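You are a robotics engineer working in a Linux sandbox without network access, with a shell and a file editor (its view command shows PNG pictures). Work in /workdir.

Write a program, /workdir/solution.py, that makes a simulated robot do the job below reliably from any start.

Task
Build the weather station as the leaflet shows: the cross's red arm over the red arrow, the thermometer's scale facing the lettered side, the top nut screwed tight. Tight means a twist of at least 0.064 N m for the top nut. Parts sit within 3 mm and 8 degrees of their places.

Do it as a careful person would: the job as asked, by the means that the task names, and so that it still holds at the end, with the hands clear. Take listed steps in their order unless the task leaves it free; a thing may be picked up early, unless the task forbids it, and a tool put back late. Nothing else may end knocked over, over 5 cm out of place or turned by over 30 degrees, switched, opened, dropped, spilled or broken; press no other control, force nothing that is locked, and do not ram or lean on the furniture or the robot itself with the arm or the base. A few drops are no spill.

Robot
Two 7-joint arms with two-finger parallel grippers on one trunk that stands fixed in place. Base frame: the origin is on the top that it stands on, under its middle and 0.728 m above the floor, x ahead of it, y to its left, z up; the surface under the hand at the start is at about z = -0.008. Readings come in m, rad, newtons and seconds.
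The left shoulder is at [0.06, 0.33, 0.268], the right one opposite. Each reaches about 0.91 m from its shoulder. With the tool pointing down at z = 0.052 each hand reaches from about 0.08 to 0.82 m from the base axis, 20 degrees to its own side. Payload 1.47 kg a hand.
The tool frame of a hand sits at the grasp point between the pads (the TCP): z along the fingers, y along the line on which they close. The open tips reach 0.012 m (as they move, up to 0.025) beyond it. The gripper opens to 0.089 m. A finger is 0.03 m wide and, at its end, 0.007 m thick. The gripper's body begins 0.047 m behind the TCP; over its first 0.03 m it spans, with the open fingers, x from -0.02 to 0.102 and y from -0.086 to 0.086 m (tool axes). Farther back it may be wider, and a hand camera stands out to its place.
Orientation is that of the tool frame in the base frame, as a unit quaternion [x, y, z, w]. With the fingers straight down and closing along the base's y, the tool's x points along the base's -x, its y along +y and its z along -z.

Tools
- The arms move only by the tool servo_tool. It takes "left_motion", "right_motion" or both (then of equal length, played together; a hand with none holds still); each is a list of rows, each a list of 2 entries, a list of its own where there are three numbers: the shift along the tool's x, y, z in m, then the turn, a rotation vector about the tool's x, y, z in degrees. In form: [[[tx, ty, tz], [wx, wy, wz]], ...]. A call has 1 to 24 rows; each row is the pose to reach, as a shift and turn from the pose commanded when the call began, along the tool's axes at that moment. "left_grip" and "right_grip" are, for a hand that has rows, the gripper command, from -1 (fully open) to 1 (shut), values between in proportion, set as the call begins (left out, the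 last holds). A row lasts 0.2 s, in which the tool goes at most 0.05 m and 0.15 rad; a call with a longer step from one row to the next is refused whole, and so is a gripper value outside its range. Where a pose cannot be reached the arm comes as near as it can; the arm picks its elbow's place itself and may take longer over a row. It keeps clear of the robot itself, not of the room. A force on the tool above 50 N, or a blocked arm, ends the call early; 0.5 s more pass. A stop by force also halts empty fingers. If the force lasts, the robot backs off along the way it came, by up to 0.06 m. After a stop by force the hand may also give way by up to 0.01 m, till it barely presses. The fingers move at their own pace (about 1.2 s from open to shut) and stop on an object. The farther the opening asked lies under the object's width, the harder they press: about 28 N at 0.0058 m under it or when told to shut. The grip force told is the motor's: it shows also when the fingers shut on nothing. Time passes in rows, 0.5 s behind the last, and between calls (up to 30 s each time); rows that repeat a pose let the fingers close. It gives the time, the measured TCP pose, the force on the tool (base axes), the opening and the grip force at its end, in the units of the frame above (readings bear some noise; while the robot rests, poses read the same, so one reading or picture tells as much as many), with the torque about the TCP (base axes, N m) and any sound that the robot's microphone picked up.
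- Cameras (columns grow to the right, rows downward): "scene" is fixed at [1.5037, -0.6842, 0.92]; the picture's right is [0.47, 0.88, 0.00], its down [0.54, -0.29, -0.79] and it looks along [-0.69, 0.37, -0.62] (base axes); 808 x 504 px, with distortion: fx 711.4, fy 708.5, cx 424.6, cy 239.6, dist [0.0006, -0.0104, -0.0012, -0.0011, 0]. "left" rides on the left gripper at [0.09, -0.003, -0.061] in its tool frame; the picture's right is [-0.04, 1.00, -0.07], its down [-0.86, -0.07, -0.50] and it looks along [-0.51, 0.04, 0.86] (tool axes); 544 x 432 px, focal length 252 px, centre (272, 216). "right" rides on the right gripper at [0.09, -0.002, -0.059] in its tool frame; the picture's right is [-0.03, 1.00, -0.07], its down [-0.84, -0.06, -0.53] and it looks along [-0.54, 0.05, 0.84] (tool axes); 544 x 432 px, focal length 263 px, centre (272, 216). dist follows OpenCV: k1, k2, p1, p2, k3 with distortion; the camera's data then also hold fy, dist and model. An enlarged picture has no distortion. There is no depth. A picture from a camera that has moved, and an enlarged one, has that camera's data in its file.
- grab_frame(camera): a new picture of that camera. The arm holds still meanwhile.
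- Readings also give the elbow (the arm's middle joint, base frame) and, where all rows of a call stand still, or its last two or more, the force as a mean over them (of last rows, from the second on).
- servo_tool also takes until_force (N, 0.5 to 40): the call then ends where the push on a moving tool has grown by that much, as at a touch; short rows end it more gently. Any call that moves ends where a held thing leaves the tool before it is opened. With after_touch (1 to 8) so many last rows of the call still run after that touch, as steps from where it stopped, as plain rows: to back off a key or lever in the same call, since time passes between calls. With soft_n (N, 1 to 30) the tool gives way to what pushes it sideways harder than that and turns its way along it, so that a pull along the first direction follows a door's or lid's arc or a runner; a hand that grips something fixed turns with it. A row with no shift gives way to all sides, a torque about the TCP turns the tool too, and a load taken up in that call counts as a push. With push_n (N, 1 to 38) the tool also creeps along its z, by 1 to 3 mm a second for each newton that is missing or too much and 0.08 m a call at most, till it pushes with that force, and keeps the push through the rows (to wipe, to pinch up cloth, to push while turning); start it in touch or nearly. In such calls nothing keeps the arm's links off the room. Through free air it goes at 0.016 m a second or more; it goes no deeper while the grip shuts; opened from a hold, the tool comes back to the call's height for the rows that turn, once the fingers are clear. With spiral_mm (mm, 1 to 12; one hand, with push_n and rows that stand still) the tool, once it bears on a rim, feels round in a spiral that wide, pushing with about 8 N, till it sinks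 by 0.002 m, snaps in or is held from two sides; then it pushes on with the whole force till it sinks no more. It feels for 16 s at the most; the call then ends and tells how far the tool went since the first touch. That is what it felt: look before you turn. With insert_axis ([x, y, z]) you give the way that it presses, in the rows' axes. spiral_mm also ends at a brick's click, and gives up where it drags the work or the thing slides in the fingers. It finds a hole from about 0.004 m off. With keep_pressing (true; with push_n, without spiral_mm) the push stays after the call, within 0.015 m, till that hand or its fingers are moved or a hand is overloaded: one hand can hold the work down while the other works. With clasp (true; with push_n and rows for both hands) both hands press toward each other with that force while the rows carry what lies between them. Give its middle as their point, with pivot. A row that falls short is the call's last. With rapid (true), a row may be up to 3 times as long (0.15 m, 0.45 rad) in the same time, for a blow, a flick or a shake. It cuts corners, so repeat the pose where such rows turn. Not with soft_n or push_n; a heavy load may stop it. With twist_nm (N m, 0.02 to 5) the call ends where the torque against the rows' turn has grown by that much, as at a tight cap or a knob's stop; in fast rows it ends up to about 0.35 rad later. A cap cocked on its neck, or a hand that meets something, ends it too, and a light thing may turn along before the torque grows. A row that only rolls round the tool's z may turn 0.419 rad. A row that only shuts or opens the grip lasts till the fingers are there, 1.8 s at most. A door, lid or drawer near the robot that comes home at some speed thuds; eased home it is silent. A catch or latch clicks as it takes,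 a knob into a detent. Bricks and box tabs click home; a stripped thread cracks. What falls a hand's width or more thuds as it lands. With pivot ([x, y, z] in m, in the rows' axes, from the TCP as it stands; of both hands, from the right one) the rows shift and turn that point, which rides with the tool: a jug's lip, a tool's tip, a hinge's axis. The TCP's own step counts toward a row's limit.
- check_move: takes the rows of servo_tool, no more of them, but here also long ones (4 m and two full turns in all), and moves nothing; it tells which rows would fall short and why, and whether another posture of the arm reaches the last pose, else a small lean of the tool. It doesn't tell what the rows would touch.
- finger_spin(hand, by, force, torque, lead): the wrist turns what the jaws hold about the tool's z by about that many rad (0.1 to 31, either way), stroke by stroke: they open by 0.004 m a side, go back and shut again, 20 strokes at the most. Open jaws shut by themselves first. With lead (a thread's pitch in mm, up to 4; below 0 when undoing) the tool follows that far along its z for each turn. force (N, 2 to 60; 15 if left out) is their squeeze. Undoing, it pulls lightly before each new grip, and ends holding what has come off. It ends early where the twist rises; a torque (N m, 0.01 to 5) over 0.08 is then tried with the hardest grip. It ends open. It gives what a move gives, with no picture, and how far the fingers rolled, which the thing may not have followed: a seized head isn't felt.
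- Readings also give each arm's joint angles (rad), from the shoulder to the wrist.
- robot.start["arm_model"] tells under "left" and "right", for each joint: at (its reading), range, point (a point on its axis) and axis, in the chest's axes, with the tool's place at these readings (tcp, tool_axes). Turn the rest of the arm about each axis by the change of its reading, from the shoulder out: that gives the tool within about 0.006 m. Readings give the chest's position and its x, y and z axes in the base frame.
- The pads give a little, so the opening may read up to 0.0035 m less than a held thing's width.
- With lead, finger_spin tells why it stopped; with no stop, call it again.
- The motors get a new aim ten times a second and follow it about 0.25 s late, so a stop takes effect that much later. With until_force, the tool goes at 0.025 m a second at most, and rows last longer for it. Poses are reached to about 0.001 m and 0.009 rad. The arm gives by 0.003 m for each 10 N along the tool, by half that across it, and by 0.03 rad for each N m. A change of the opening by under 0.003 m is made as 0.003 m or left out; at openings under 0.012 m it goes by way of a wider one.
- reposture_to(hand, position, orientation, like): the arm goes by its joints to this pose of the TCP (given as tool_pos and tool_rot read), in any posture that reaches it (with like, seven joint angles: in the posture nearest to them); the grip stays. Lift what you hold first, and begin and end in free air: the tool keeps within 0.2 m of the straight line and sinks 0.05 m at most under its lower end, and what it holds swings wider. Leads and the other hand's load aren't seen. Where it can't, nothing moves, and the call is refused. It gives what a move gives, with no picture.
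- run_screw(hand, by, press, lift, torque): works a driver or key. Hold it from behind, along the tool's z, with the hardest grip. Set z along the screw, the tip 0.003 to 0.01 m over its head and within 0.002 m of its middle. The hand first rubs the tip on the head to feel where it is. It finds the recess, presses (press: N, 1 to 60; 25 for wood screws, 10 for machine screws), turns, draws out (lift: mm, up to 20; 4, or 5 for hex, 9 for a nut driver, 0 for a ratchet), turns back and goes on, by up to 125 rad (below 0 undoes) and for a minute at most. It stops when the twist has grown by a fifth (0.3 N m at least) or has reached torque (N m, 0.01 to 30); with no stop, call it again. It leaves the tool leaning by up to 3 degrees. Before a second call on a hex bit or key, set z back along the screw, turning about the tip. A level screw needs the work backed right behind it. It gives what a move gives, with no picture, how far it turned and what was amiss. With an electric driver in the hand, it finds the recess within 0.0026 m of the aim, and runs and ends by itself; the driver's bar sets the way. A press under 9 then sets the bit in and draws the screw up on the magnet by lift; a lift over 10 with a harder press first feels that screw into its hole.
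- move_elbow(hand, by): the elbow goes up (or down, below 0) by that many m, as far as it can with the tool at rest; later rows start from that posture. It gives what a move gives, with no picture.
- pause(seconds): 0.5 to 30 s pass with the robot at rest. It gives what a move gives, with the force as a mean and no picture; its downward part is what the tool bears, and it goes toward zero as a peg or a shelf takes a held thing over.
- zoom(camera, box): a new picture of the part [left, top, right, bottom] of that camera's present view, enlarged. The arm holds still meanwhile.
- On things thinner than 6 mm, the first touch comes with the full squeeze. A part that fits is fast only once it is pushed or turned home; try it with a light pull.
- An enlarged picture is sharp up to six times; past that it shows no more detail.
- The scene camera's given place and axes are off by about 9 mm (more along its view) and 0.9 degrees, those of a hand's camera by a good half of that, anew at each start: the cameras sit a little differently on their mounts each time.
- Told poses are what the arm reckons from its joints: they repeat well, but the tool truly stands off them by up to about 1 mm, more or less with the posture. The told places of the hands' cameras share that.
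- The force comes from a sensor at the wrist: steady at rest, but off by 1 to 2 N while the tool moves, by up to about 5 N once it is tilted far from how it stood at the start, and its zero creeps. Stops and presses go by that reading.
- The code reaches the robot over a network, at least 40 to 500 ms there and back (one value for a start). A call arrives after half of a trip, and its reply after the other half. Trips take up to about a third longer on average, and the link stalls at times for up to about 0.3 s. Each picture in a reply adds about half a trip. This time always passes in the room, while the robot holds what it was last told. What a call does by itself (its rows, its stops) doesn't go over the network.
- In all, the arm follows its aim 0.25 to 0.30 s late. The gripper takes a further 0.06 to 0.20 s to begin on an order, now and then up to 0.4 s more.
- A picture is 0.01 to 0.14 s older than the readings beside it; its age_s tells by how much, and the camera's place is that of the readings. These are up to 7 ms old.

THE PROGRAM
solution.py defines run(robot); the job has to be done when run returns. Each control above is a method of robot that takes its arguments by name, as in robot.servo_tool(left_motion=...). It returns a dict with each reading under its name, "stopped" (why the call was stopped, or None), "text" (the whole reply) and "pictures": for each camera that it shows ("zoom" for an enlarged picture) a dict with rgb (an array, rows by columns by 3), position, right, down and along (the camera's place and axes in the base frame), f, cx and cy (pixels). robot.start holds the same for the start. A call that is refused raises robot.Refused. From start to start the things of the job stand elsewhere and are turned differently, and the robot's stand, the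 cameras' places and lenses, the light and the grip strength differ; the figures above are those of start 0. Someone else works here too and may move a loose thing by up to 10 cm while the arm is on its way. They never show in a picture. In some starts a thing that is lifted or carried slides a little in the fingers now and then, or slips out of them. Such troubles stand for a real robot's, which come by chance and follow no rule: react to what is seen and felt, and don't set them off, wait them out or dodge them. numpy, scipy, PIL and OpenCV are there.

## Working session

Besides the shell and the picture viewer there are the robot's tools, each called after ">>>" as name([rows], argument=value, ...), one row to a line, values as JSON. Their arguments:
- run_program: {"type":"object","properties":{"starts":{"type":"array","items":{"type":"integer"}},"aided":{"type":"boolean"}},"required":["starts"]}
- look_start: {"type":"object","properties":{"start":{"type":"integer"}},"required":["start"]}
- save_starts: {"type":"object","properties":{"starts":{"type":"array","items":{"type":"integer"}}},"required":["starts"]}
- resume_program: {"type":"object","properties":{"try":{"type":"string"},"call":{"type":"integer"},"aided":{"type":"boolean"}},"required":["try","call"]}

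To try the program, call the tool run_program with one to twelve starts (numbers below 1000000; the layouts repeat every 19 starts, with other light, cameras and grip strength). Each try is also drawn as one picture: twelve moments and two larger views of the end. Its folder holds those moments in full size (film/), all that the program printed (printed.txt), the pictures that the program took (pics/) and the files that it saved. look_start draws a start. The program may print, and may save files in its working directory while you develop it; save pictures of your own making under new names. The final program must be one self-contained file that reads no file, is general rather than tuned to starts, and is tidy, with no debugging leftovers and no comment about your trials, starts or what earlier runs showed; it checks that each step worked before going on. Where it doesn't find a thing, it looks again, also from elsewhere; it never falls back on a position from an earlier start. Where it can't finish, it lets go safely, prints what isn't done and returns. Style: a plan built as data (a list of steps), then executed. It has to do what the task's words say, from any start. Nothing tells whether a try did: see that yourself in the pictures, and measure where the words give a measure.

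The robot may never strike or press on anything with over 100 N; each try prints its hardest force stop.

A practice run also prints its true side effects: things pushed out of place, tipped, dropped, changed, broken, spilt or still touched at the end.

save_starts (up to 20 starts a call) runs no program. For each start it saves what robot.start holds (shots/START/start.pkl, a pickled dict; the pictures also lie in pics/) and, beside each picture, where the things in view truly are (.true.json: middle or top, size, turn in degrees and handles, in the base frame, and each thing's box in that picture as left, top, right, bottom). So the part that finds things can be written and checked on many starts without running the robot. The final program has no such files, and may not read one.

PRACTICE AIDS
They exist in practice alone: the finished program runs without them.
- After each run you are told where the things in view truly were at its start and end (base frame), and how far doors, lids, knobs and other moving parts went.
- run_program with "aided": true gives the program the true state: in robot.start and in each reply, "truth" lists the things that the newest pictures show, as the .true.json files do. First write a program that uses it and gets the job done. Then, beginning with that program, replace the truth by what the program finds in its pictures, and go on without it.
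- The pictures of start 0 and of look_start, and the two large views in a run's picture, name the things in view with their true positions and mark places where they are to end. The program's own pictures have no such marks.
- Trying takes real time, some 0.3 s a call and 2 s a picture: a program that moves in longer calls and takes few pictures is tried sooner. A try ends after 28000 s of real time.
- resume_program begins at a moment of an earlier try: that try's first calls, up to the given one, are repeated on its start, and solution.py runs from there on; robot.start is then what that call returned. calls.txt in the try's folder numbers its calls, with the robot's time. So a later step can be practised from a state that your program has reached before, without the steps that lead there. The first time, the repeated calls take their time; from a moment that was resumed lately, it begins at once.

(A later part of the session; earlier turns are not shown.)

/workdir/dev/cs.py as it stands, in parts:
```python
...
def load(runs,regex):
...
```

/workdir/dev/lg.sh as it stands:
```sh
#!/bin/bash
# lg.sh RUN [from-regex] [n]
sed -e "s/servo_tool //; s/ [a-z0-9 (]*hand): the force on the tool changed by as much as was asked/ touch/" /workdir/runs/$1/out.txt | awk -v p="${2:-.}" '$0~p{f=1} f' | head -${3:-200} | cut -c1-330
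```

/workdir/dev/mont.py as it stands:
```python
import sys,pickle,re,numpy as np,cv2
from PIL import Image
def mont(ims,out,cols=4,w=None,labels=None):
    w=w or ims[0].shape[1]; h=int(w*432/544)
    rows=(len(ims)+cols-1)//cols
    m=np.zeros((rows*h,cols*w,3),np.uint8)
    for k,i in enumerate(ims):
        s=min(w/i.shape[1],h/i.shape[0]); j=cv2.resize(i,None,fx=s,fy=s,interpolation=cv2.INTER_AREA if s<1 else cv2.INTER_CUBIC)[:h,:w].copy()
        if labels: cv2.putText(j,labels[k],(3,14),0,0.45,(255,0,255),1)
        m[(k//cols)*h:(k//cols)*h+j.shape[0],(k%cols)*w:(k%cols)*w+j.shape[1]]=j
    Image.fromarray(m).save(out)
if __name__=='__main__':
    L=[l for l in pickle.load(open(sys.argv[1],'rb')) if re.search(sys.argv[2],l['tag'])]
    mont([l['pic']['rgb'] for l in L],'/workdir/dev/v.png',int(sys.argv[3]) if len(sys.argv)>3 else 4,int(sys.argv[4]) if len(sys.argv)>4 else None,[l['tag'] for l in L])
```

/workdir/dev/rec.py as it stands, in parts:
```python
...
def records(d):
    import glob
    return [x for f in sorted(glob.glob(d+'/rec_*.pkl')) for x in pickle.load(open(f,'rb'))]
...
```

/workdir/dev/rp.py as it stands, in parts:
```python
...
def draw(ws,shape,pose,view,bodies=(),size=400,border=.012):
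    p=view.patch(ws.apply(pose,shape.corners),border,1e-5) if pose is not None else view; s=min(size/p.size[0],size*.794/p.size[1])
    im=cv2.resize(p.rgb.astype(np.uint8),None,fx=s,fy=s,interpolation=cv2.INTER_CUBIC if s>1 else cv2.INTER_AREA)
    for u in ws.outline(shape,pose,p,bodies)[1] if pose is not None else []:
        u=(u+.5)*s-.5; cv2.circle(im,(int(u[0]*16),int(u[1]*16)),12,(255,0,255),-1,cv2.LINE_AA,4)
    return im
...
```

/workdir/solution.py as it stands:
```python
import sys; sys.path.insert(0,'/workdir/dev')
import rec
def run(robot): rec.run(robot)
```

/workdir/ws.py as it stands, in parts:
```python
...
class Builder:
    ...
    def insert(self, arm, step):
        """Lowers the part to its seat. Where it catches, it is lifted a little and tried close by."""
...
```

```bash
cd /workdir && bash dev/lg.sh 014_start16
```

```text
[  13 t13 c1] search base scene ['0.88 (504.3 -6.9 27.8) l0']
[  13 t13 c1] calib scene (0.2 0.6 -1.7) (0.2 -0.1 0.1) [78. 86. 80.] (499.0 -0.3 24.9) 
[  13 t13 c2] search leaflet scene ['0.57 (217.2 -51.8 -13.5) l0']
[  13 t13 c3] search thermometer scene ['0.89 (404.9 192.7 0.9) l0']
[  13 t13 c3] search mast scene ['0.88 (412.8 -201.1 0.8) l0']
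[  13 t13 c3] search funnel scene ['0.83 (276.5 256.9 -12.1) l0']
[  13 t13 c4] search rotor scene ['0.87 (601.9 325.2 -2.9) l0']
[  13 t13 c4] search vane scene ['0.92 (653.2 -310.3 -3.1) l0']
[  13 t13 c5] search cross scene ['0.81 (439.7 -343.6 -3.1) l0', '0.53 (302.5 490.3 -12.1) l0', '0.50 (308.9 476.0 -12.1) l0']
[  13 t13 c6] search nut scene ['0.93 (590.5 142.0 -3.1) l0']
[  13 t13 c6] search lower spacer scene ['0.93 (498.2 -185.5 -3.1) l0']
[  13 t13 c6] search upper spacer scene ['0.95 (449.1 227.7 -3.1) l0']
[  13 t13 c8] search leaflet scene ['0.55 (216.5 -50.6 -13.5) l0']
[  21 t42 c9] calib right (-2.0 -0.6 3.7) (0.3 0.3 -0.4) [76. 82. 75.] (508.7 -6.5 28.2) ERR(0.7 -0.5 0.2) yaw-0 tilt0/0
[  23 t46 c9] track leaflet 0.37 (-11.9 2.6 -0.1) (0.1 0.1 -7.7) ERR(22.0 20.3 0.1) yaw1 tilt0/0
[  27 t58 c9] swivel right [-0.59   0.342] [ 0.414 -0.243] (-0.2 0.0 0.1)
[  36 t58 c11] search leaflet scene ['0.75 (207.2 -65.4 -10.1) l0']
[  38 t67 c11] track leaflet 0.73 (5.4 -14.0 -0.3) (-0.1 -0.6 0.0) ERR(20.1 -7.1 0.1) yaw-1 tilt0/0
[  38 t67 c13] search tube scene ['0.84 (364.2 355.9 0.1) l0']
[  40 t74 c13] swivel right [ 0.407 -0.244] [ 0.408 -0.244] (0.1 0.1 0.0)
[  51 t98 c13] swivel left [ 1.243 -0.766] [0.401 0.295] (0.3 0.0 0.3)
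[  53 t102 c13] calib left (-4.6 2.6 -3.5) (-0.2 -0.9 -0.2) [79. 85. 79.] (508.3 -6.2 27.3) ERR(0.3 -0.2 -0.7) yaw-0 tilt0/0
[  55 t107 c13] track tube 0.81 (1.3 -3.9 0.2) (0.2 -0.1 -0.0) ERR(0.5 -0.7 -0.0) yaw0 tilt0/0
[  55 t107 c13] === step mast
[  55 t107 c14] plan mast ('left', [-56.0, 0.65, 0.13, 116.88, -0.28, 0.09], 0.026)
[  59 t116 c14] track mast 0.92 (0.9 -1.3 0.0) (0.4 -0.4 0.9) ERR(-0.4 -0.1 -0.7) yaw1 tilt0/0
[  61 t120 c14] track mast 0.91 (0.1 0.0 0.1) (0.2 -0.1 0.4) ERR(-0.4 -0.3 -0.6) yaw1 tilt1/0
[  68 t132 c14] load mast 0.89 (0.7 0.1 -0.8) (-0.1 -0.3 2.5) ERR(-0.3 -0.7 -0.2) yaw-1 tilt0/0 w 0.0082 27.4
[  68 t132 c15] socket base (-0.5 -0.6 -0.9) (0.0 -0.0 0.0) ERR(-0.2 -0.9 -1.6) yaw-0 tilt0/0
      touches (0.8 -0.6 -16.6)
[  75 t145 c15] seated mast 0.92 (0.5 0.1 0.5) (0.4 -0.2 -0.4) ERR(-0.9 -1.3 -1.1) yaw-2 tilt0/0
The mast is in its place.
[  75 t145 c15] === step cross
[  75 t145 c16] plan cross ('right', [-2.8, 0.39, 0.03, 49.76, -0.06, 0.1], 0.044)
[  77 t153 c16] swivel left [ 0.152 -0.089] [ 0.443 -0.258] (0.0 -0.4 0.0)
[  80 t158 c16] track cross 0.80 (0.4 -1.7 0.3) (-0.0 -0.0 0.1) ERR(-0.8 -0.2 0.4) yaw0 tilt0/0
[  82 t162 c17] track cross 0.77 (0.0 0.1 0.3) (-0.0 -0.0 -0.0) ERR(-0.8 -0.1 0.7) yaw0 tilt0/0
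[  89 t175 c17] load cross 0.75 (0.1 -0.3 -0.5) (0.1 -0.3 0.0) ERR(0.8 -0.6 1.8) yaw-0 tilt0/0 w 0.0258 27.5
[  89 t175 c17] socket mast (0.2 0.5 0.0) (0.0 0.0 0.9) ERR(0.7 -1.2 -0.3) yaw-1 tilt1/0
[  98 t199 c17] seated cross 0.82 (0.1 0.2 1.1) (-0.3 0.0 0.3) ERR(-0.2 -0.9 0.8) yaw0 tilt0/0
The cross is in its place.
[  98 t199 c17] === step lower spacer
[  98 t199 c18] plan lower spacer ('right', [17.2, 0.47, 0.03, 87.52, 0.03, 0.0], 0.036)
[ 101 t204 c18] track lower spacer 0.63 (0.4 -0.8 0.3) (-0.0 0.0 0.0) ERR(0.4 -0.5 0.4) yaw0 tilt0/0
[ 103 t208 c18] track lower spacer 0.79 (0.0 0.1 0.6) (-0.0 -0.0 0.0) ERR(0.4 -0.4 1.1) yaw0 tilt0/0
[ 110 t220 c18] load lower spacer 0.91 (0.4 -0.3 -0.7) (-0.1 0.0 0.0) ERR(0.6 -0.8 2.2) yaw0 tilt1/1 w 0.018 18.6
[ 110 t220 c19] socket mast (0.3 0.3 -0.0) (0.0 0.3 -1.5) ERR(0.1 -1.4 -0.3) yaw-2 tilt0/0
      touches (0.7 -0.5 -7.1) (0.2 0.4 -72.2)
[ 126 t252 c19] seated lower spacer 0.69 (-0.5 0.3 1.6) (-0.3 -0.3 -0.0) ERR(-0.4 -0.1 1.4) yaw-0 tilt0/0
The lower spacer is in its place.
[ 126 t252 c19] === step vane
[ 126 t252 c19] plan vane ('right', [1.24, 0.6, 0.03, -95.53, -0.05, 0.05], 0.042)
[ 130 t263 c19] track vane 0.95 (0.7 1.2 0.2) (0.1 -0.1 -0.2) ERR(0.2 0.4 0.3) yaw-0 tilt0/0
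[ 132 t267 c19] track vane 0.94 (0.0 -0.1 0.3) (0.1 -0.0 -0.0) ERR(0.2 0.2 0.5) yaw-0 tilt0/0
[ 138 t278 c19] swivel right [ 0.688 -0.867] [ 0.274 -0.305] (-0.3 -0.1 0.4)
[ 141 t284 c20] load vane 0.90 (1.4 -0.3 -1.1) (-0.2 -0.2 0.5) ERR(0.9 -0.2 1.6) yaw-0 tilt0/0 w 0.0231 27.5
[ 141 t284 c20] socket mast (0.7 0.2 0.0) (-1.0 -0.0 1.6) ERR(0.1 -0.1 -0.2) yaw1 tilt1/0
      touches (-0.3 1.0 -7.4) (1.0 0.8 -56.5)
[ 154 t310 c20] seated vane 0.93 (0.2 -0.9 1.0) (0.5 0.1 -0.7) ERR(0.1 -0.4 0.8) yaw0 tilt0/0
The vane is in its place.
[ 154 t310 c20] === step upper spacer
[ 154 t310 c20] plan upper spacer ('left', [-15.12, 0.41, 0.03, -0.16, -0.0, 0.02], 0.036)
[ 156 t317 c20] swivel right [ 0.518 -0.307] [ 0.412 -0.248] (0.1 0.2 -0.3)
[ 159 t322 c20] track upper spacer 0.94 (0.3 -1.4 0.1) (0.0 -0.0 0.0) ERR(0.0 -0.3 -0.6) yaw0 tilt0/0
[ 161 t325 c20] track upper spacer 0.94 (0.1 -0.1 0.2) (-0.0 0.0 0.0) ERR(0.1 -0.4 -0.4) yaw0 tilt0/0
[ 168 t337 c21] load upper spacer 0.92 (-0.4 -0.0 -0.1) (-0.0 0.1 0.0) ERR(-0.3 0.4 0.3) yaw0 tilt0/0 w 0.018 20.5
[ 168 t337 c21] socket mast (0.3 0.2 -0.0) (-0.8 -0.0 -1.5) ERR(-0.6 -0.1 -1.1) yaw-2 tilt0/0
      touches (1.1 0.5 -41.4)
[ 178 t358 c21] seated upper spacer 0.85 (0.7 -0.5 0.8) (0.4 0.3 0.0) ERR(-0.1 -0.4 0.7) yaw0 tilt0/0
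The upper spacer is in its place.
[ 178 t358 c21] === step rotor
[ 178 t358 c21] plan rotor ('left', [-1.35, 0.57, 0.03, -9.45, 0.05, 0.04], 0.042)
[ 181 t364 c22] track rotor 0.91 (-0.0 1.4 0.2) (-0.1 -0.0 0.2) ERR(-0.2 -1.6 0.7) yaw0 tilt0/0
[ 183 t367 c22] track rotor 0.89 (-0.0 0.5 0.2) (0.0 -0.0 -0.0) ERR(-0.2 -1.1 0.9) yaw0 tilt0/0
[ 190 t381 c23] load rotor 0.74 (2.6 0.5 -3.1) (-0.7 0.6 2.7) ERR(1.9 -4.1 3.0) yaw1 tilt1/0 w 0.0224 21.8
[ 190 t381 c23] socket mast (0.0 0.0 -0.0) (-0.2 0.6 0.3) ERR(-0.1 -1.0 -1.1) yaw-0 tilt0/0
Trouble: the rotor did not go home
      touches (0.1 0.1 3.7) (0.4 0.1 3.7) (1.1 1.3 3.9) (-0.8 -0.7 3.7) (1.3 -1.1 3.9) (0.7 1.2 3.8) (0.1 -0.4 3.9) (1.1 -1.1 -22.4) (-0.8 0.5 -22.5) (0.8 -0.9 -22.8) (1.7 0.6 -22.6) (-0.8 -0.7 -22.5) (2.1 -1.3 -22.7) (-0.0 1.1 -22.4) (-0.5 -1.3 -22.6) (1.7 0.9 -22.5) (-1.6 -0.1 -22.4) (1.4 -1.9 -22.7) (1.7 2.0 -22.4) (-1.2 -0.9
[ 293 t522 c23] === step rotor
[ 296 t524 c24] load rotor 0.80 (-1.9 -0.3 1.2) (0.1 -0.4 1.7) ERR(0.3 -2.8 1.7) yaw1 tilt1/1 w 0.0224 21.8
[ 296 t524 c24] socket mast (0.2 0.2 0.0) (-0.2 0.4 0.3) ERR(-0.3 -0.9 -1.1) yaw-0 tilt0/0
      touches (0.7 0.0 -6.6) (-0.0 -0.8 -6.6) (1.9 0.1 -23.9)
[ 313 t552 c24] seated rotor 0.89 (0.0 0.2 1.1) (-0.1 0.0 -1.3) ERR(-0.5 -1.4 1.1) yaw1 tilt0/0
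The rotor is in its place.
[ 313 t552 c24] === step nut
[ 313 t552 c24] plan nut ('left', [-19.77, 0.57, 0.03, -55.57, -0.04, -0.02], 0.044)
[ 316 t559 c24] track nut 0.91 (0.5 -0.1 4.9) (6.7 0.4 0.1) ERR(0.1 -2.5 4.1) yaw0 tilt7/0
[ 318 t562 c24] track nut 0.93 (-0.6 1.7 -4.9) (-6.7 -0.4 -0.0) ERR(-0.5 0.2 -0.8) yaw0 tilt0/0
[ 325 t576 c25] load nut 0.90 (0.3 -0.1 -0.5) (-0.3 0.7 0.0) ERR(0.3 -0.1 0.7) yaw0 tilt0/1 w 0.0258 27.1
[ 325 t576 c25] socket mast (-0.1 -0.1 -0.1) (-1.1 0.3 -0.4) ERR(-0.5 -0.0 -1.2) yaw-1 tilt1/0
      touches (0.5 -0.4 -0.4)
[ 332 t649 c25]    finger_spin {}  [0.5082, -0.0052, 0.1842] [0.3, 0.1, 0.1] ['fingers rolled: 17.628']
[ 333 t712 c25]    finger_spin {}  [0.5077, -0.0044, 0.1825] [0.5, -0.1, -0.1] ['fingers rolled: 16.232']
[ 334 t748 c25]    finger_spin {} the twist at the wrist rose to the torque asked for [0.5084, -0.0033, 0.182] [0.3, 0.1, 0.0] ['fingers rolled: 3.962']
[ 337 t752 c25] seated nut 0.87 (3.2 -3.5 5.9) (1.4 1.3 0.0) ERR(4.0 -2.8 5.7) yaw-0 tilt2/0
Trouble: the nut does not sit in its place
[ 338 t754 c25] === step nut
[ 338 t754 c25] plan nut ('right', [35.34, 0.56, 0.19, -49.41, 1.38, 0.74], 0.044)
[ 340 t760 c25] swivel left [-0.075  0.049] [ 0.442 -0.26 ] (0.5 0.4 -0.2)
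[ 343 t765 c26] track nut 0.90 (-1.9 2.7 -1.1) (3.1 4.0 -0.0) ERR(3.1 -0.8 5.3) yaw0 tilt7/0
[ 345 t769 c26] track nut 0.88 (-4.9 0.9 -4.9) (0.1 9.3 0.0) ERR(-0.6 0.1 0.2) yaw0 tilt15/0
[ 352 t780 c26] load nut 0.76 (2.6 -0.3 -0.9) (-0.2 15.4 -0.1) ERR(-0.2 0.3 2.4) yaw0 tilt15/15 w 0.0258 27.2
[ 352 t780 c26] socket mast (-0.0 0.0 -0.0) (-0.2 -0.0 -0.1) ERR(-14.6 24.6 -40.3) yaw2 tilt0/15
      touches (1.5 1.4 2.5)
[ 359 t811 c26]    finger_spin {} the grip shut on nothing [0.514, -0.0091, 0.1861] [-0.5, 0.4, 0.3] ['fingers rolled: 2.094']
[ 360 t813 c26]    finger_spin {} the jaws are shut, and hold nothing [0.5139, -0.0091, 0.1861] [-0.6, 0.4, 0.3] ['fingers rolled: 0.0']
[ 361 t816 c26]    finger_spin {} the jaws are shut, and hold nothing [0.514, -0.0091, 0.1861] [-0.4, 0.4, 0.3] ['fingers rolled: 0.0']
[ 362 t818 c26]    finger_spin {} the jaws are shut, and hold nothing [0.514, -0.0091, 0.1861] [-0.5, 0.3, 0.2] ['fingers rolled: 0.0']
[ 363 t820 c26]    finger_spin {} the jaws are shut, and hold nothing [0.514, -0.0091, 0.1861] [-0.4, 0.4, 0.3] ['fingers rolled: 0.0']
[ 364 t823 c26]    finger_spin {} the jaws are shut, and hold nothing [0.514, -0.0091, 0.1861] [-0.5, 0.4, 0.2] ['fingers rolled: 0.0']
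Trouble: the nut did not come tight
[ 367 t830 c26] swivel right [ 0.054 -0.033] [ 0.408 -0.241] (-0.1 0.1 0.2)
[ 376 t830 c27] search nut scene []
[ 381 t838 c27] search nut right []
[ 387 t850 c27] search nut right []
[ 393 t860 c28] search nut right ['0.61 (354.2 102.0 -8.8) l0', '0.54 (402.9 66.0 0.1) l0']
[ 395 t867 c28] swivel right [ 0.506 -0.291] [ 0.463 -0.269] (0.1 0.0 -0.1)
[ 397 t871 c28] track nut 0.00 (30.1 6.7 8.2) (0.0 0.0 -0.0) ERR(-138.7 101.7 -115.7) yaw-0 tilt0/37
[ 399 t874 c28] track nut 0.00 (28.5 9.4 -0.8) (-0.0 -0.0 0.0) ERR(-91.7 68.3 -115.7) yaw-0 tilt0/37
[ 404 t879 c28] search nut right []
[ 406 t886 c28] swivel left [ 0.442 -0.251] [ 0.442 -0.251] (0.0 -0.1 -0.1)
[ 411 t891 c28] search nut right []
[ 417 t901 c29] search nut right []
[ 424 t915 c29] search nut right []
[ 430 t925 c29] search nut right []
[ 433 t935 c29] swivel right [0.003 0.   ] [ 0.407 -0.241] (0.1 -0.2 -0.1)
[ 438 t939 c29] search nut left []
[ 441 t944 c29] swivel left [ 0.463 -0.422] [-0.131  0.244] (-0.1 0.0 0.3)
[ 447 t952 c30] search nut left []
[ 450 t963 c30] swivel left [ 0.206 -0.122] [ 0.398 -0.236] (0.0 0.1 -0.1)
[ 455 t966 c30] search nut right []
[ 461 t975 c30] search nut right []
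[ 464 t985 c30] swivel right [-0.007  0.003] [ 0.407 -0.243] (0.0 0.2 -0.2)
[ 470 t993 c30] search nut left []
[ 472 t998 c30] swivel left [ 1.253 -0.698] [ 0.48 -0.01] (-0.2 0.2 -0.8)
[ 478 t1006 c31] search nut left []
Trouble: the nut is nowhere to be seen
[ 479 t1011 c31] === step nut
Traceback (most recent call last):
  File "/workdir/dev/rec.py", line 114, in run
    else: ws.run(tap)
          ~~~~~~^^^^^
  File "/workdir/runs/014_start16/ws_used.py", line 1610, in run
    Builder(robot).build()
    ~~~~~~~~~~~~~~~~~~~~^^
  File "/workdir/runs/014_start16/ws_used.py", line 1602, in build
    if not self.persist(self.carry_out, step):
           ~~~~~~~~~~~~^^^^^^^^^^^^^^^^^^^^^^
  File "/workdir/runs/014_start16/ws_used.py", line 1593, in persist
    task(*arguments)
    ~~~~^^^^^^^^^^^^
  File "/workdir/dev/rec.py", line 62, in f
    r=o(self,*a,**k)
  File "/workdir/runs/014_start16/ws_used.py", line 1575, in carry_out
    arm = next((arm for arm in self.arms if arm.load), None) or self.fetch(step)
                                                                ~~~~~~~~~~^^^^^^
  File "/workdir/runs/014_start16/ws_used.py", line 1492, in fetch
    if arm := self.pick(thing, shift(np.outer(lifts, Z)) @ seats, costs, step.way + HOVER, step.screwed):
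              ~~~~~~~~~^^^^^^^^^^^^^^^^^^^^^^^^^^^^^^^^^^^^^^^^^^^^^^^^^^^^^^^^^^^^^^^^^^^^^^^^^^^^^^^^^
  File "/workdir/runs/014_start16/ws_used.py", line 1447, in pick
    plan = self.site.plan_transfer(thing, goals, goal_costs, rise, upright_grasp)
  File "/workdir/dev/rec.py", line 62, in f
    r=o(self,*a,**k)
  File "/workdir/runs/014_start16/ws_used.py", line 1019, in plan_transfer
    arms = sorted(self.arms, key=lambda arm: norm(arm.shoulder - thing.middle))
  File "/workdir/runs/014_start16/ws_used.py", line 1019, in <lambda>
    arms = sorted(self.arms, key=lambda arm: norm(arm.shoulder - thing.middle))
                                                                 ^^^^^^^^^^^^
  File "/workdir/runs/014_start16/ws_used.py", line 919, in middle
    return apply_one(self.pose, self.shape.middle)
  File "/workdir/runs/014_start16/ws_used.py", line 56, in apply_one
    return pose[..., :3, :3] @ np.asarray(point, float) + origin(pose)
           ~~~~^^^^^^^^^^^^^
TypeError: 'NoneType' object is not subscriptable
```

```bash
cd /workdir && cat dev/rp.py dev/cs.py dev/dim.py; bash dev/lg.sh 014_start3 "step upper" 8; bash dev/lg.sh 014_start1 . 18;  bash dev/lg.sh 014_start0 "step vane" 8
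```

```text
"""replay a run offline; collect tracker cases; draw overlays.  usage: rp.py RUN regex [cols width]"""
import sys,re,io,glob,contextlib,copy,pickle; sys.path.insert(0,'/workdir/dev')
import rec,numpy as np,cv2
from mont import mont
def cases(run,stop=None):
    d=glob.glob(f'/workdir/runs/{run}')[0]; ws=rec.load_ws(d+'/ws_used.py'); r=rec.Replay(d,stop); C=[]
    with contextlib.redirect_stdout(io.StringIO()) as o:
        S=rec.instrument(ws,r); h=S['hook']
        def add(kind,self,th,guess,views,pose,**k):
            vs=[ws.replace(v,camera=copy.copy(v.camera)) for v in views]
            C.append(dict(tag=f'{r.n} {kind} {th.name}',run=run,kind=kind,name=th.name,shape=th.shape,guess=guess,views=vs,pose=pose,bodies=self.site.bodies(th),poses={n:t.pose for n,t in self.site.things.items()},truth=self.link.readings.get('truth'),**k))
        h(ws.Eyes,'track',lambda x,self,th,g,v,*a,**k:add('track',self,th,g,v,x[1],args=a))
        h(ws.Eyes,'track_seated',lambda x,self,th,g,v,*a,**k:add('seated',self,th,g,v if isinstance(v,list) else [v],x[1],args=a))
        h(ws.Eyes,'track_load',lambda x,self,arm,v:add('load',self,arm.load,arm.tool@arm.held,v,v[0].told@ws.inv(arm.mount)@x[1],held=arm.held,mount=arm.mount))
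        h(ws.Eyes,'track_socket',lambda x,self,th,v,*a:add('socket',self,th,th.pose,v,x))
        h(ws.Eyes,'calibrate',lambda x,self,v,*a:add('calib',self,self.site.things['base'],self.site.base,v,x))
        h(ws.Site,'search',lambda x,self,th,v,*a,**k:add('search',S['b'].eyes,th,None,[v],x[0][1] if x else None,args=a))
        try:
            m=re.search(r"state='(.*?)'",open(d+'/solution.py').read())
            rec.restore(ws,S,r,m[1]).build() if m else ws.run(r)
        except (rec.End,Exception) as e: pass
    if 'DIVERGED' in o.getvalue(): print('DIVERGED',r.n)
    return ws,C,S['b']
def draw(ws,shape,pose,view,bodies=(),size=400,border=.012):
    p=view.patch(ws.apply(pose,shape.corners),border,1e-5) if pose is not None else view; s=min(size/p.size[0],size*.794/p.size[1])
    im=cv2.resize(p.rgb.astype(np.uint8),None,fx=s,fy=s,interpolation=cv2.INTER_CUBIC if s>1 else cv2.INTER_AREA)
    for u in ws.outline(shape,pose,p,bodies)[1] if pose is not None else []:
        u=(u+.5)*s-.5; cv2.circle(im,(int(u[0]*16),int(u[1]*16)),12,(255,0,255),-1,cv2.LINE_AA,4)
    return im
if __name__=='__main__':
    ims=[];L=[]
    for run in sys.argv[1].split(','):
        ws,C,b=cases(run)
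        for c in C:
            if re.search(sys.argv[2],c['tag']):
                for v in (c['views'] if c['kind']=='calib' else c['views'][:1] if c['kind']=='load' else c['views'][-1:]):
                    ims.append(draw(ws,c['shape'],c['pose'],v,c['bodies'],int(sys.argv[4]) if len(sys.argv)>4 else 400,float(sys.argv[5]) if len(sys.argv)>5 else .012)); L.append(run[-3:]+' '+c['tag'])
    mont(ims,'/workdir/dev/v.png',min(len(ims),int(sys.argv[3]) if len(sys.argv)>3 else 4),int(sys.argv[4]) if len(sys.argv)>4 else 400,L)
"""case store: python cs.py RUN... extracts tracker cases into runs/RUN/cases_*.pkl ; load(runs, regex) gives them for the current ws.py"""
import sys,re,glob,pickle,os; sys.path.insert(0,'/workdir/dev'); sys.path.insert(0,'/workdir')
import numpy as np,cv2
def extract(run):
    import rp
    ws,C,b=rp.cases(run); out=[]; memo={}
    for c in C:
        vs=[]
        for v in c['views']:
            if id(v.rgb) not in memo: memo[id(v.rgb)]=cv2.imencode('.png',v.rgb,[cv2.IMWRITE_PNG_COMPRESSION,1])[1]
            vs.append(dict(png=memo[id(v.rgb)],cam=(v.camera.name,v.camera.correction,v.camera.grey),told=v.told,focal=v.focal,centre=v.centre,
               limbs=[(s.balls if hasattr(s,'balls') else round(2*abs(s.corners[0,1]),3),p) for s,p in v.limbs]))
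        out.append({**{k:v for k,v in c.items() if k not in('shape','bodies')},'views':vs})
    for f in glob.glob(f'/workdir/runs/{run}/cases_*.pkl'): os.remove(f)
    for i in range(0,len(out),60): pickle.dump(out[i:i+60],open(f'/workdir/runs/{run}/cases_{i:03d}.pkl','wb'))
def load(runs,regex):
    import ws
    K={**ws.FIXTURES,**ws.PARTS}; SH={n:k.shape for n,k in K.items()}; SH.update({n+' holder':k.holder for n,k in K.items() if k.holder})
    for f in sorted(g for r in runs.split(',') for g in glob.glob(f'/workdir/runs/{r}/cases_*.pkl')):
        for c in pickle.load(open(f,'rb')):
            if re.search(regex,c['tag']):
                c['views']=[ws.View(cv2.imdecode(v['png'],1),ws.Camera(v['cam'][0],None,*v['cam'][1:]),v['told'],v['focal'],v['centre'],[(ws.gripper_shape(s) if np.ndim(s)==0 else ws.Balls(s),p) for s,p in v['limbs']]) for v in c['views']]
                c['shape']=SH[c['name']]; c['bodies']=[(SH[n],p) for n,p in c['poses'].items() if p is not None and n not in('board',c['name'])] if c['kind']!='load' else []
                c['label']=c['run'].replace('_start','s')+' '+c['tag']
                yield c
def site_of(c):
    import ws
    s=ws.Site([])
    for n,p in c['poses'].items():
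        if n not in s.things: s.things[n]=ws.Thing(n,ws.Kind(s.things[n[:-7]].kind.holder),fitted=True)
        s.things[n].pose=p
    e=ws.Eyes.__new__(ws.Eyes); e.site=s
    return s,e
if __name__=='__main__':
    for r in sys.argv[1:]:
        for d in sorted(glob.glob('/workdir/runs/'+r)): extract(os.path.basename(d))
from cs import *
import ws; from ws import *
def adjust(make,theta,cases,sig,tilt=.3,iters=4,reach=(2e-3,1.2e-3,.8e-3,.6e-3),zsig=.0005):
    """bundle adjustment of shape numbers; finite differences by nearest edge"""
    theta=np.array(theta,float); t0=theta.copy(); n=len(theta)
    poses=[c['pose'] for c in cases]
    for it in range(iters):
        sh=make(theta); A=np.diag(1/np.array(sig,float)**2); b=A@(theta-t0); tot=[]
        alts=[]
        for e in np.eye(n):
            s2=make(theta+.02*e); j=(cdist(sh.edge,s2.edge)+.01*(1-abs(sh.along@s2.along.T))).argmin(1); alts.append((s2.edge[j]-sh.edge)/.02)
        for k,c in enumerate(cases):
            load=c['kind']=='load'; v=c['views'][0 if load else -1]
            sp=np.array([.005,.005,.005 if load else zsig,*np.radians([3 if load else tilt]*2+[3])]); prior=c.get('prior',c['pose'])
            P=poses[k]=refine(sh,prior,[v],c['bodies'],[*sp[:3],*np.degrees(sp[3:])],reach[min(it,2):],None,poses[k])
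            m=match_edges(sh,P,v,c['bodies'],reach[min(it,3)])
            if not m: continue
            patch,pts,pix,nor,w=m; idx=cdist(pts,sh.edge).argmin(1)
            f=lambda Q,p:((patch.project(apply(Q,p))-pix)*nor).sum(1)*1e3
            r=f(P,pts); ab=shift(apply_one(P,sh.middle))
            Jp=np.column_stack([(f(ab@nudge(e*sp*1e-3)@inv(ab)@P,pts)-r)/1e-3 for e in np.eye(6)])
            Jt=np.column_stack([(f(P,pts+.02*a[idx])-r)/.02 for a in alts])
            D=inv(ab)@P@inv(prior)@ab; x0=np.append(origin(D),rotvec_of(D))/sp
            W=w/(1+(r/.2)**2)/.12**2*min(1,25/len(r)); tot.append(np.mean(abs(r)<.15))
            H=Jp.T*W@Jp+np.eye(6); G=Jt.T*W@Jp
            A+=Jt.T*W@Jt-G@np.linalg.solve(H,G.T); b+=Jt.T*W@r-G@np.linalg.solve(H,Jp.T*W@r+x0)
        theta=theta-np.linalg.solve(A,b); print(it,theta.round(2),round(np.mean(tot),3))
    print('  sd',np.sqrt(np.diag(inv(A))).round(2),len(cases)); return theta,poses
def show(sh,cases,poses,cols=4,w=400,border=.005):
    import rp; from mont import mont
    mont([rp.draw(ws,sh,P,c['views'][0 if c['kind']=='load' else -1],c['bodies'],w,border) for c,P in zip(cases,poses)],'/workdir/dev/v.png',cols,w,[c['label'] for c in cases])
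[ 172 t385 c16] === step upper spacer
[ 172 t385 c17] plan upper spacer None
[ 172 t385 c17] plan upper spacer None
Trouble: no arm can bring the upper spacer to its place
[ 172 t385 c17] === step upper spacer
[ 172 t385 c18] plan upper spacer None
[ 172 t385 c18] plan upper spacer None
Trouble: no arm can bring the upper spacer to its place
[  13 t11 c1] search base scene ['0.90 (488.3 -355.0 28.2) l0']
[  13 t11 c1] calib scene (-0.4 -2.0 0.0) (-0.6 0.1 -0.1) [80.5 86.  77.5] (495.3 -359.4 22.2) ERR(-3.7 8.6 -7.8) yaw-0 tilt0/0
[  13 t11 c2] search leaflet scene ['0.75 (223.2 -271.2 -16.1) l0', '0.54 (463.0 -566.1 -7.3) l0']
[  13 t11 c2] search thermometer scene ['0.87 (415.5 -160.2 -1.8) l0']
[  13 t11 c2] search mast scene ['0.88 (393.2 -554.4 -1.8) l0']
[  13 t11 c2] search funnel scene ['0.90 (435.7 -11.3 -5.8) l0']
[  13 t11 c3] search rotor scene ['0.94 (659.1 18.4 -5.6) l0']
[  13 t11 c3] search vane scene ['0.93 (622.6 -634.2 -5.8) l0']
[  13 t11 c4] search cross scene ['0.81 (368.0 -694.1 -5.8) l0']
[  13 t11 c4] search nut scene ['0.95 (651.6 -110.4 -5.8) l0']
[  13 t11 c4] search lower spacer scene ['0.93 (644.2 -294.0 -5.8) l0']
[  13 t11 c4] search upper spacer scene ['0.94 (494.6 -531.7 -5.8) l0']
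[  13 t11 c6] search tube scene ['0.80 (450.6 94.8 -14.8) l0']
Trouble: the left arm did not get through: None
Trouble: the left arm did not get through: None
Trouble: the left arm did not get through: None
Trouble: the left arm did not get through: None
Trouble: the left arm did not get through: None
[ 103 t203 c14] === step vane
[ 103 t203 c14] plan vane ('left', [-71.76, 0.67, 0.03, -99.89, -0.02, 0.03], 0.042)
[ 105 t208 c14] swivel right [ 0.726 -0.41 ] [ 0.41  -0.243] (0.1 0.3 -0.2)
Trouble: the left arm did not get through: None
Trouble: the left arm did not get through: None
Trouble: the left arm did not get through: None
Trouble: the left arm did not get through: None
Trouble: the left arm did not get through: None
```

```bash
cd /workdir/dev && cat > /tmp/t.py <<'E'
import sys; sys.path.insert(0,'/workdir/dev')
import rec,numpy as np
for run,rng in (('014_start1',range(13,17)),('014_start0',range(105,109))):
    R=rec.records('/workdir/runs/'+run)
    for i in rng:
        n,k,r=R[i]
        if n=='servo_tool': print(run,i,len(k['left_motion']),np.round(k['left_motion'][-1],3).tolist(),r['text'][:900].replace('\n',' | '),'\n')
E
python3 /tmp/t.py; python3 rp.py 014_start16 'rotor|seated nut' 4 400
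```

```text
014_start1 14 17 [[0.157, 0.262, 0.112], [8.574, 10.91, 91.322]] time: 23.8 | left_tool_pos: [0.4961, 0.0675, 0.3073] | left_tool_rot: [-0.693, 0.713, -0.083, 0.068] | left_ft_force: [0.1, 0.2, -0.1] | left_mean force: [0.34, -0.04, -0.16] | left_ft_torque: [-0.03, 0.02, -0.01] | left_grip_width: 0.0888 | left_gripper_force: 0.2 | left_joint angles: [0.798, -0.054, -0.211, 1.929, -0.122, 1.077, -0.967] | left_elbow: [0.0929, 0.312, 0.5631] | right_tool_pos: [0.3401, -0.33, 0.4203] | right_tool_rot: [1.0, 0.001, 0.0, -0.001] | right_ft_force: [-0.1, 0.2, -0.1] | right_mean force: [-0.02, 0.11, -0.08] | right_ft_torque: [-0.02, -0.01, 0.01] | right_grip_width: 0.0888 | right_gripper_force: 0.0 | right_joint angles: [0.403, -0.632, -0.241, 2.019, -0.14, 1.737, 0.183] | right_elbow: [-0.0559, -0.3929, 0.535] | left joints allow a turn about the tool's z of: [2.094, -4.014] | chest position: [0.0, 0.0001, 0.268] | chest axes: [[1.0, 0.0, 0.0], [0.0, 1.0, 0.0], [0.0, 0.0, 1.0]] 

014_start1 15 17 [[0.385, 0.099, 0.099], [16.759, 4.411, 89.027]] time: 27.3 | left_tool_pos: [0.4303, -0.2792, 0.2086] | left_tool_rot: [-0.053, 0.977, -0.129, 0.163] | left_ft_force: [0.2, -0.2, -0.5] | left_ft_torque: [0.02, 0.02, 0.0] | left_grip_width: 0.0888 | left_gripper_force: 0.1 | left_joint angles: [1.031, 0.599, 0.047, 1.4, -0.291, 0.784, -1.798] | left_elbow: [0.1651, 0.1501, 0.481] | left hand out of reach, approached as far as the arm can: row 14 (row 14: the arm would meet the other arm; short by 0.017 m and 0.052 rad) | right_tool_pos: [0.3401, -0.3301, 0.4203] | right_tool_rot: [1.0, 0.001, 0.0, -0.001] | right_ft_force: [0.1, 0.3, -0.1] | right_ft_torque: [-0.04, 0.02, 0.0] | right_grip_width: 0.0888 | right_gripper_force: 0.0 | right_joint angles: [0.403, -0.632, -0.241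, 2.019, -0.14, 1.737, 0.183] | right_elbow: [-0.0559, -0.3929, 0.535] | left joints allow a turn about the tool's z of: [0.698, -0.873] | chest position: [0.0, 0.0001, 0.268] | chest axes: [[1.0, -0.0001, 

014_start1 16 6 [[-0.01, -0.008, -0.029], [0.0, -0.0, -0.0]] time: 28.2 | left_tool_pos: [0.4304, -0.2788, 0.2089] | left_tool_rot: [-0.054, 0.977, -0.129, 0.163] | left_ft_force: [0.3, -0.3, -0.5] | left_ft_torque: [0.02, 0.02, 0.0] | left_grip_width: 0.0888 | left_gripper_force: 0.0 | left_joint angles: [1.031, 0.597, 0.047, 1.401, -0.291, 0.782, -1.796] | left_elbow: [0.1651, 0.1501, 0.481] | left hand out of reach, approached as far as the arm can: row 1 (row 1: the arm would meet the other arm; short by 0.008 m and 0.0 rad) | right_tool_pos: [0.3401, -0.33, 0.4203] | right_tool_rot: [1.0, 0.001, 0.0, -0.001] | right_ft_force: [0.0, 0.1, -0.1] | right_ft_torque: [0.0, 0.01, 0.0] | right_grip_width: 0.0888 | right_gripper_force: 0.2 | right_joint angles: [0.403, -0.632, -0.241, 2.019, -0.14, 1.737, 0.183] | right_elbow: [-0.0559, -0.3929, 0.535] | left joints allow a turn about the tool's z of: [0.698, -0.873] | chest position: [0.0, 0.0001, 0.268] | chest axes: [[1.0, 0.0, 0.0], [0. 

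014_start0 106 1 [[-0.0, 0.0, 0.0], [-0.0, -0.0, 0.0]] time: 209.6 | left_tool_pos: [0.3403, 0.3298, 0.42] | left_tool_rot: [1.0, -0.003, 0.001, -0.001] | left_ft_force: [0.2, -0.1, 0.4] | left_mean force: [-0.04, -0.14, 0.4] | left_ft_torque: [0.02, 0.03, -0.01] | left_grip_width: 0.0423 | left_gripper_force: 0.1 | left_joint angles: [0.414, -0.634, -0.244, 2.021, -0.147, 1.737, 0.187] | left_elbow: [-0.0561, 0.3951, 0.534] | right_tool_pos: [0.3387, -0.3296, 0.42] | right_tool_rot: [1.0, 0.002, 0.001, -0.002] | right_ft_force: [-0.3, 0.3, 0.0] | right_mean force: [-0.18, 0.12, -0.02] | right_ft_torque: [-0.03, -0.05, 0.0] | right_grip_width: 0.03 | right_gripper_force: 0.1 | right_joint angles: [0.412, -0.639, -0.243, 2.026, -0.143, 1.737, 0.188] | right_elbow: [-0.057, -0.3949, 0.5339] | left joints allow a turn about the tool's z of: [4.538, -4.538] | chest position: [0.0, 0.0001, 0.2679] | chest axes: [[1.0, 0.0, 0.0], [0.0, 1.0, 0.0], [0.0, 0.0, 1.0]] 

014_start0 107 17 [[0.105, 0.309, 0.167], [-0.129, 0.04, 92.728]] time: 213.7 | left_tool_pos: [0.444, 0.0205, 0.2532] | left_tool_rot: [-0.688, 0.725, 0.002, 0.001] | left_ft_force: [0.0, 0.2, 0.3] | left_mean force: [0.05, -0.59, 0.13] | left_ft_torque: [-0.03, 0.0, 0.0] | left_grip_width: 0.0423 | left_gripper_force: 0.0 | left_joint angles: [0.827, 0.066, -0.152, 1.89, 0.009, 1.189, -0.951] | left_elbow: [0.1138, 0.283, 0.557] | right_tool_pos: [0.3387, -0.3295, 0.4199] | right_tool_rot: [1.0, 0.002, 0.001, -0.002] | right_ft_force: [-0.2, 0.1, -0.1] | right_mean force: [-0.22, 0.15, 0.0] | right_ft_torque: [-0.01, -0.03, 0.0] | right_grip_width: 0.03 | right_gripper_force: 0.0 | right_joint angles: [0.412, -0.639, -0.243, 2.026, -0.143, 1.737, 0.188] | right_elbow: [-0.057, -0.3949, 0.5339] | left joints allow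 a turn about the tool's z of: [2.094, -4.014] | chest position: [0.0, 0.0001, 0.2679] | chest axes: [[1.0, 0.0, 0.0], [0.0, 1.0, 0.0], [0.0, 0.0, 1.0]] 

014_start0 108 16 [[0.338, 0.154, 0.14], [0.202, 0.145, 78.203]] time: 217.0 | left_tool_pos: [0.3097, -0.2709, 0.1314] | left_tool_rot: [-0.164, 0.986, -0.003, 0.0] | left_ft_force: [0.0, -0.2, 0.1] | left_ft_torque: [0.02, -0.01, 0.0] | left_grip_width: 0.0423 | left_gripper_force: 0.0 | left_joint angles: [1.093, 0.714, 0.124, 1.307, -0.089, 1.119, -1.587] | left_elbow: [0.1611, 0.122, 0.4551] | left hand out of reach, approached as far as the arm can: row 13 (row 13: the arm would meet the other arm; short by 0.032 m and 0.105 rad) | right_tool_pos: [0.3386, -0.3297, 0.4199] | right_tool_rot: [1.0, 0.002, 0.001, -0.002] | right_ft_force: [-0.2, 0.1, 0.0] | right_ft_torque: [-0.02, -0.03, 0.0] | right_grip_width: 0.03 | right_gripper_force: 0.0 | right_joint angles: [0.412, -0.639, -0.243, 2.026, -0.143, 1.737, 0.187] | right_elbow: [-0.058, -0.3949, 0.534] | left joints allow a turn about the tool's z of: [1.571, -4.363] | chest position: [0.0, 0.0001, 0.2679] | chest axes: [[1.0, 0.0,  
```

View /workdir/dev/v.png

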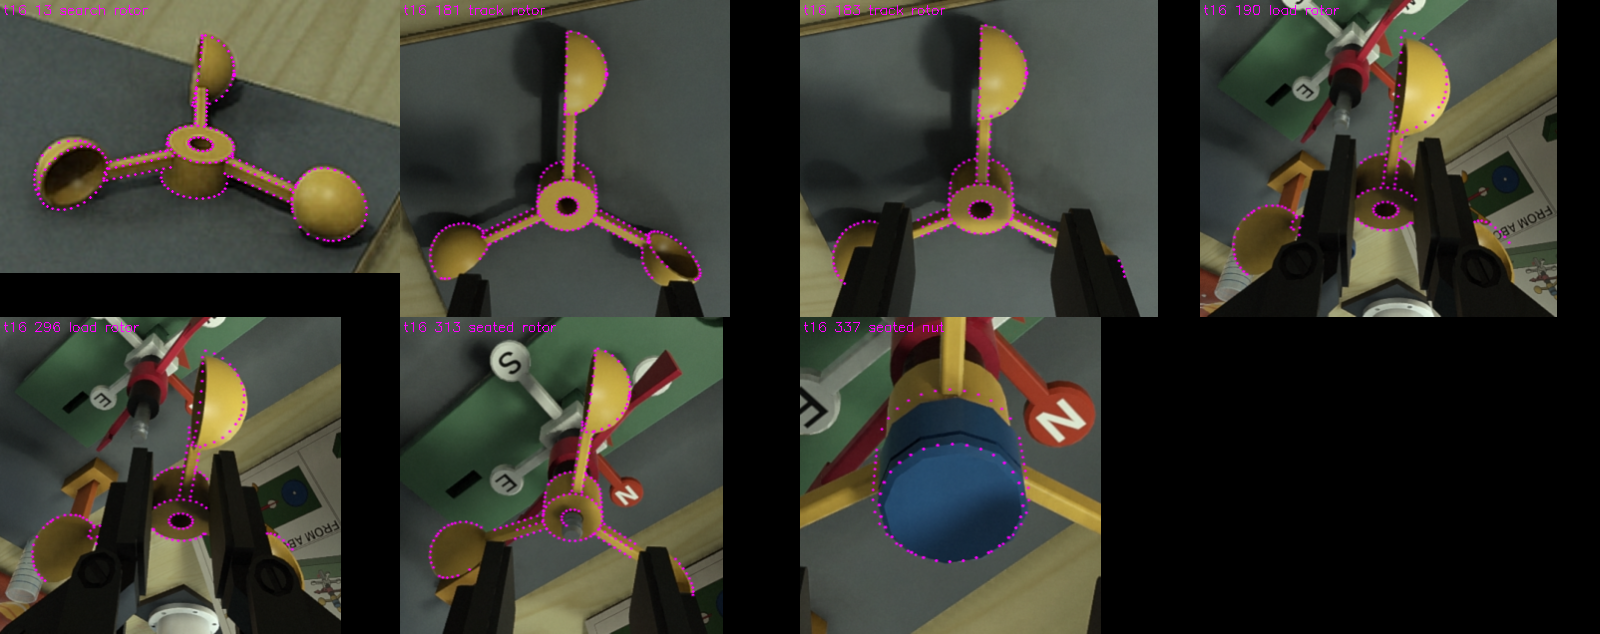

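```bash
cd /workdir/dev && python3 cs.py '014*'; grep -m3 "top nut" all.txt; bash lg.sh 014_start3 . 16 | cut -c1-200; cat > /tmp/t.py <<'E'
import sys; sys.path.insert(0,'/workdir/dev')
from dim import *
import rp; from mont import mont
C=[c for c in load('014*,012*','(track|load) nut')][:8:2]+[c for c in load('014*','13 search leaflet')][:5]
C=C[:4]+[c for i,c in enumerate(C[4:]) if i!=2]
mont([rp.draw(ws,c['shape'],c['pose'],c['views'][0 if c['kind']=='load' else -1],c['bodies'],400,.004 if c['name']=='nut' else .03) for c in C],'v.png',4,400,[c['label'] for c in C])
E
python3 /tmp/t.py
```

```text
    top nut [0.751, 0.063, 0.009] [0.026, 0.026, 0.016] -95.0 0 
    top nut [0.654, -0.118, 0.01] [0.026, 0.026, 0.016] -143.0 0 
    top nut [0.475, 0.256, 0.011] [0.026, 0.026, 0.016] -8.0 0 
[  13 t12 c1] search base scene ['0.80 (496.4 -34.4 28.3) l1']
[  13 t12 c1] calib scene (-1.7 0.1 1.6) (0.1 0.6 -1.0) [ 88. 104. 111.] (493.7 -24.6 33.7) 
[  13 t12 c2] search leaflet scene ['0.78 (191.5 -28.5 -4.4) l0', '0.57 (1005.9 68.7 -4.9) l0', '0.57 (962.8 -69.2 -4.9) l0']
[  13 t12 c2] search thermometer scene ['0.75 (439.0 184.3 9.7) l0']
[  13 t12 c2] search mast scene ['0.80 (369.2 -207.6 9.6) l0']
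[  13 t12 c3] search funnel scene ['0.80 (619.6 179.4 5.5) l0']
[  13 t12 c4] search rotor scene ['0.93 (673.9 349.9 5.9) l0']
[  13 t12 c4] search vane scene ['0.90 (547.6 -429.1 5.7) l0', '0.53 (497.2 -411.8 5.7) l0']
[  13 t12 c4] search cross scene ['0.72 (308.4 -376.8 5.6) l0']
[  13 t12 c5] search nut scene ['0.82 (572.0 411.7 -3.3) l0']
[  13 t12 c5] search lower spacer scene ['0.93 (336.7 247.7 -3.4) l0']
[  13 t12 c6] search upper spacer scene ['0.75 (804.2 377.4 5.7) l90', '0.60 (646.2 191.8 5.7) l0', '0.58 (617.5 212.8 5.7) l0']
[  13 t12 c8] search tube scene ['0.87 (437.9 118.4 5.7) l0', '0.60 (426.8 -651.9 -3.3) l0', '0.57 (383.6 -639.3 -3.3) l0']
[  22 t48 c8] swivel left [ 1.155 -0.635] [ 0.686 -0.052] (0.1 0.2 0.5)
[  24 t53 c8] calib left (-1.3 4.0 -0.0) (-0.4 -0.4 0.2) [ 86. 102. 108.] (494.2 -20.9 34.0) ERR(0.2 1.1 -1.0) yaw-0 tilt0/0
[  26 t56 c8] track tube 0.91 (-0.3 -0.1 0.3) (0.1 -0.1 -0.0) ERR(0.4 1.0 -0.2) yaw-0 tilt0/0
```

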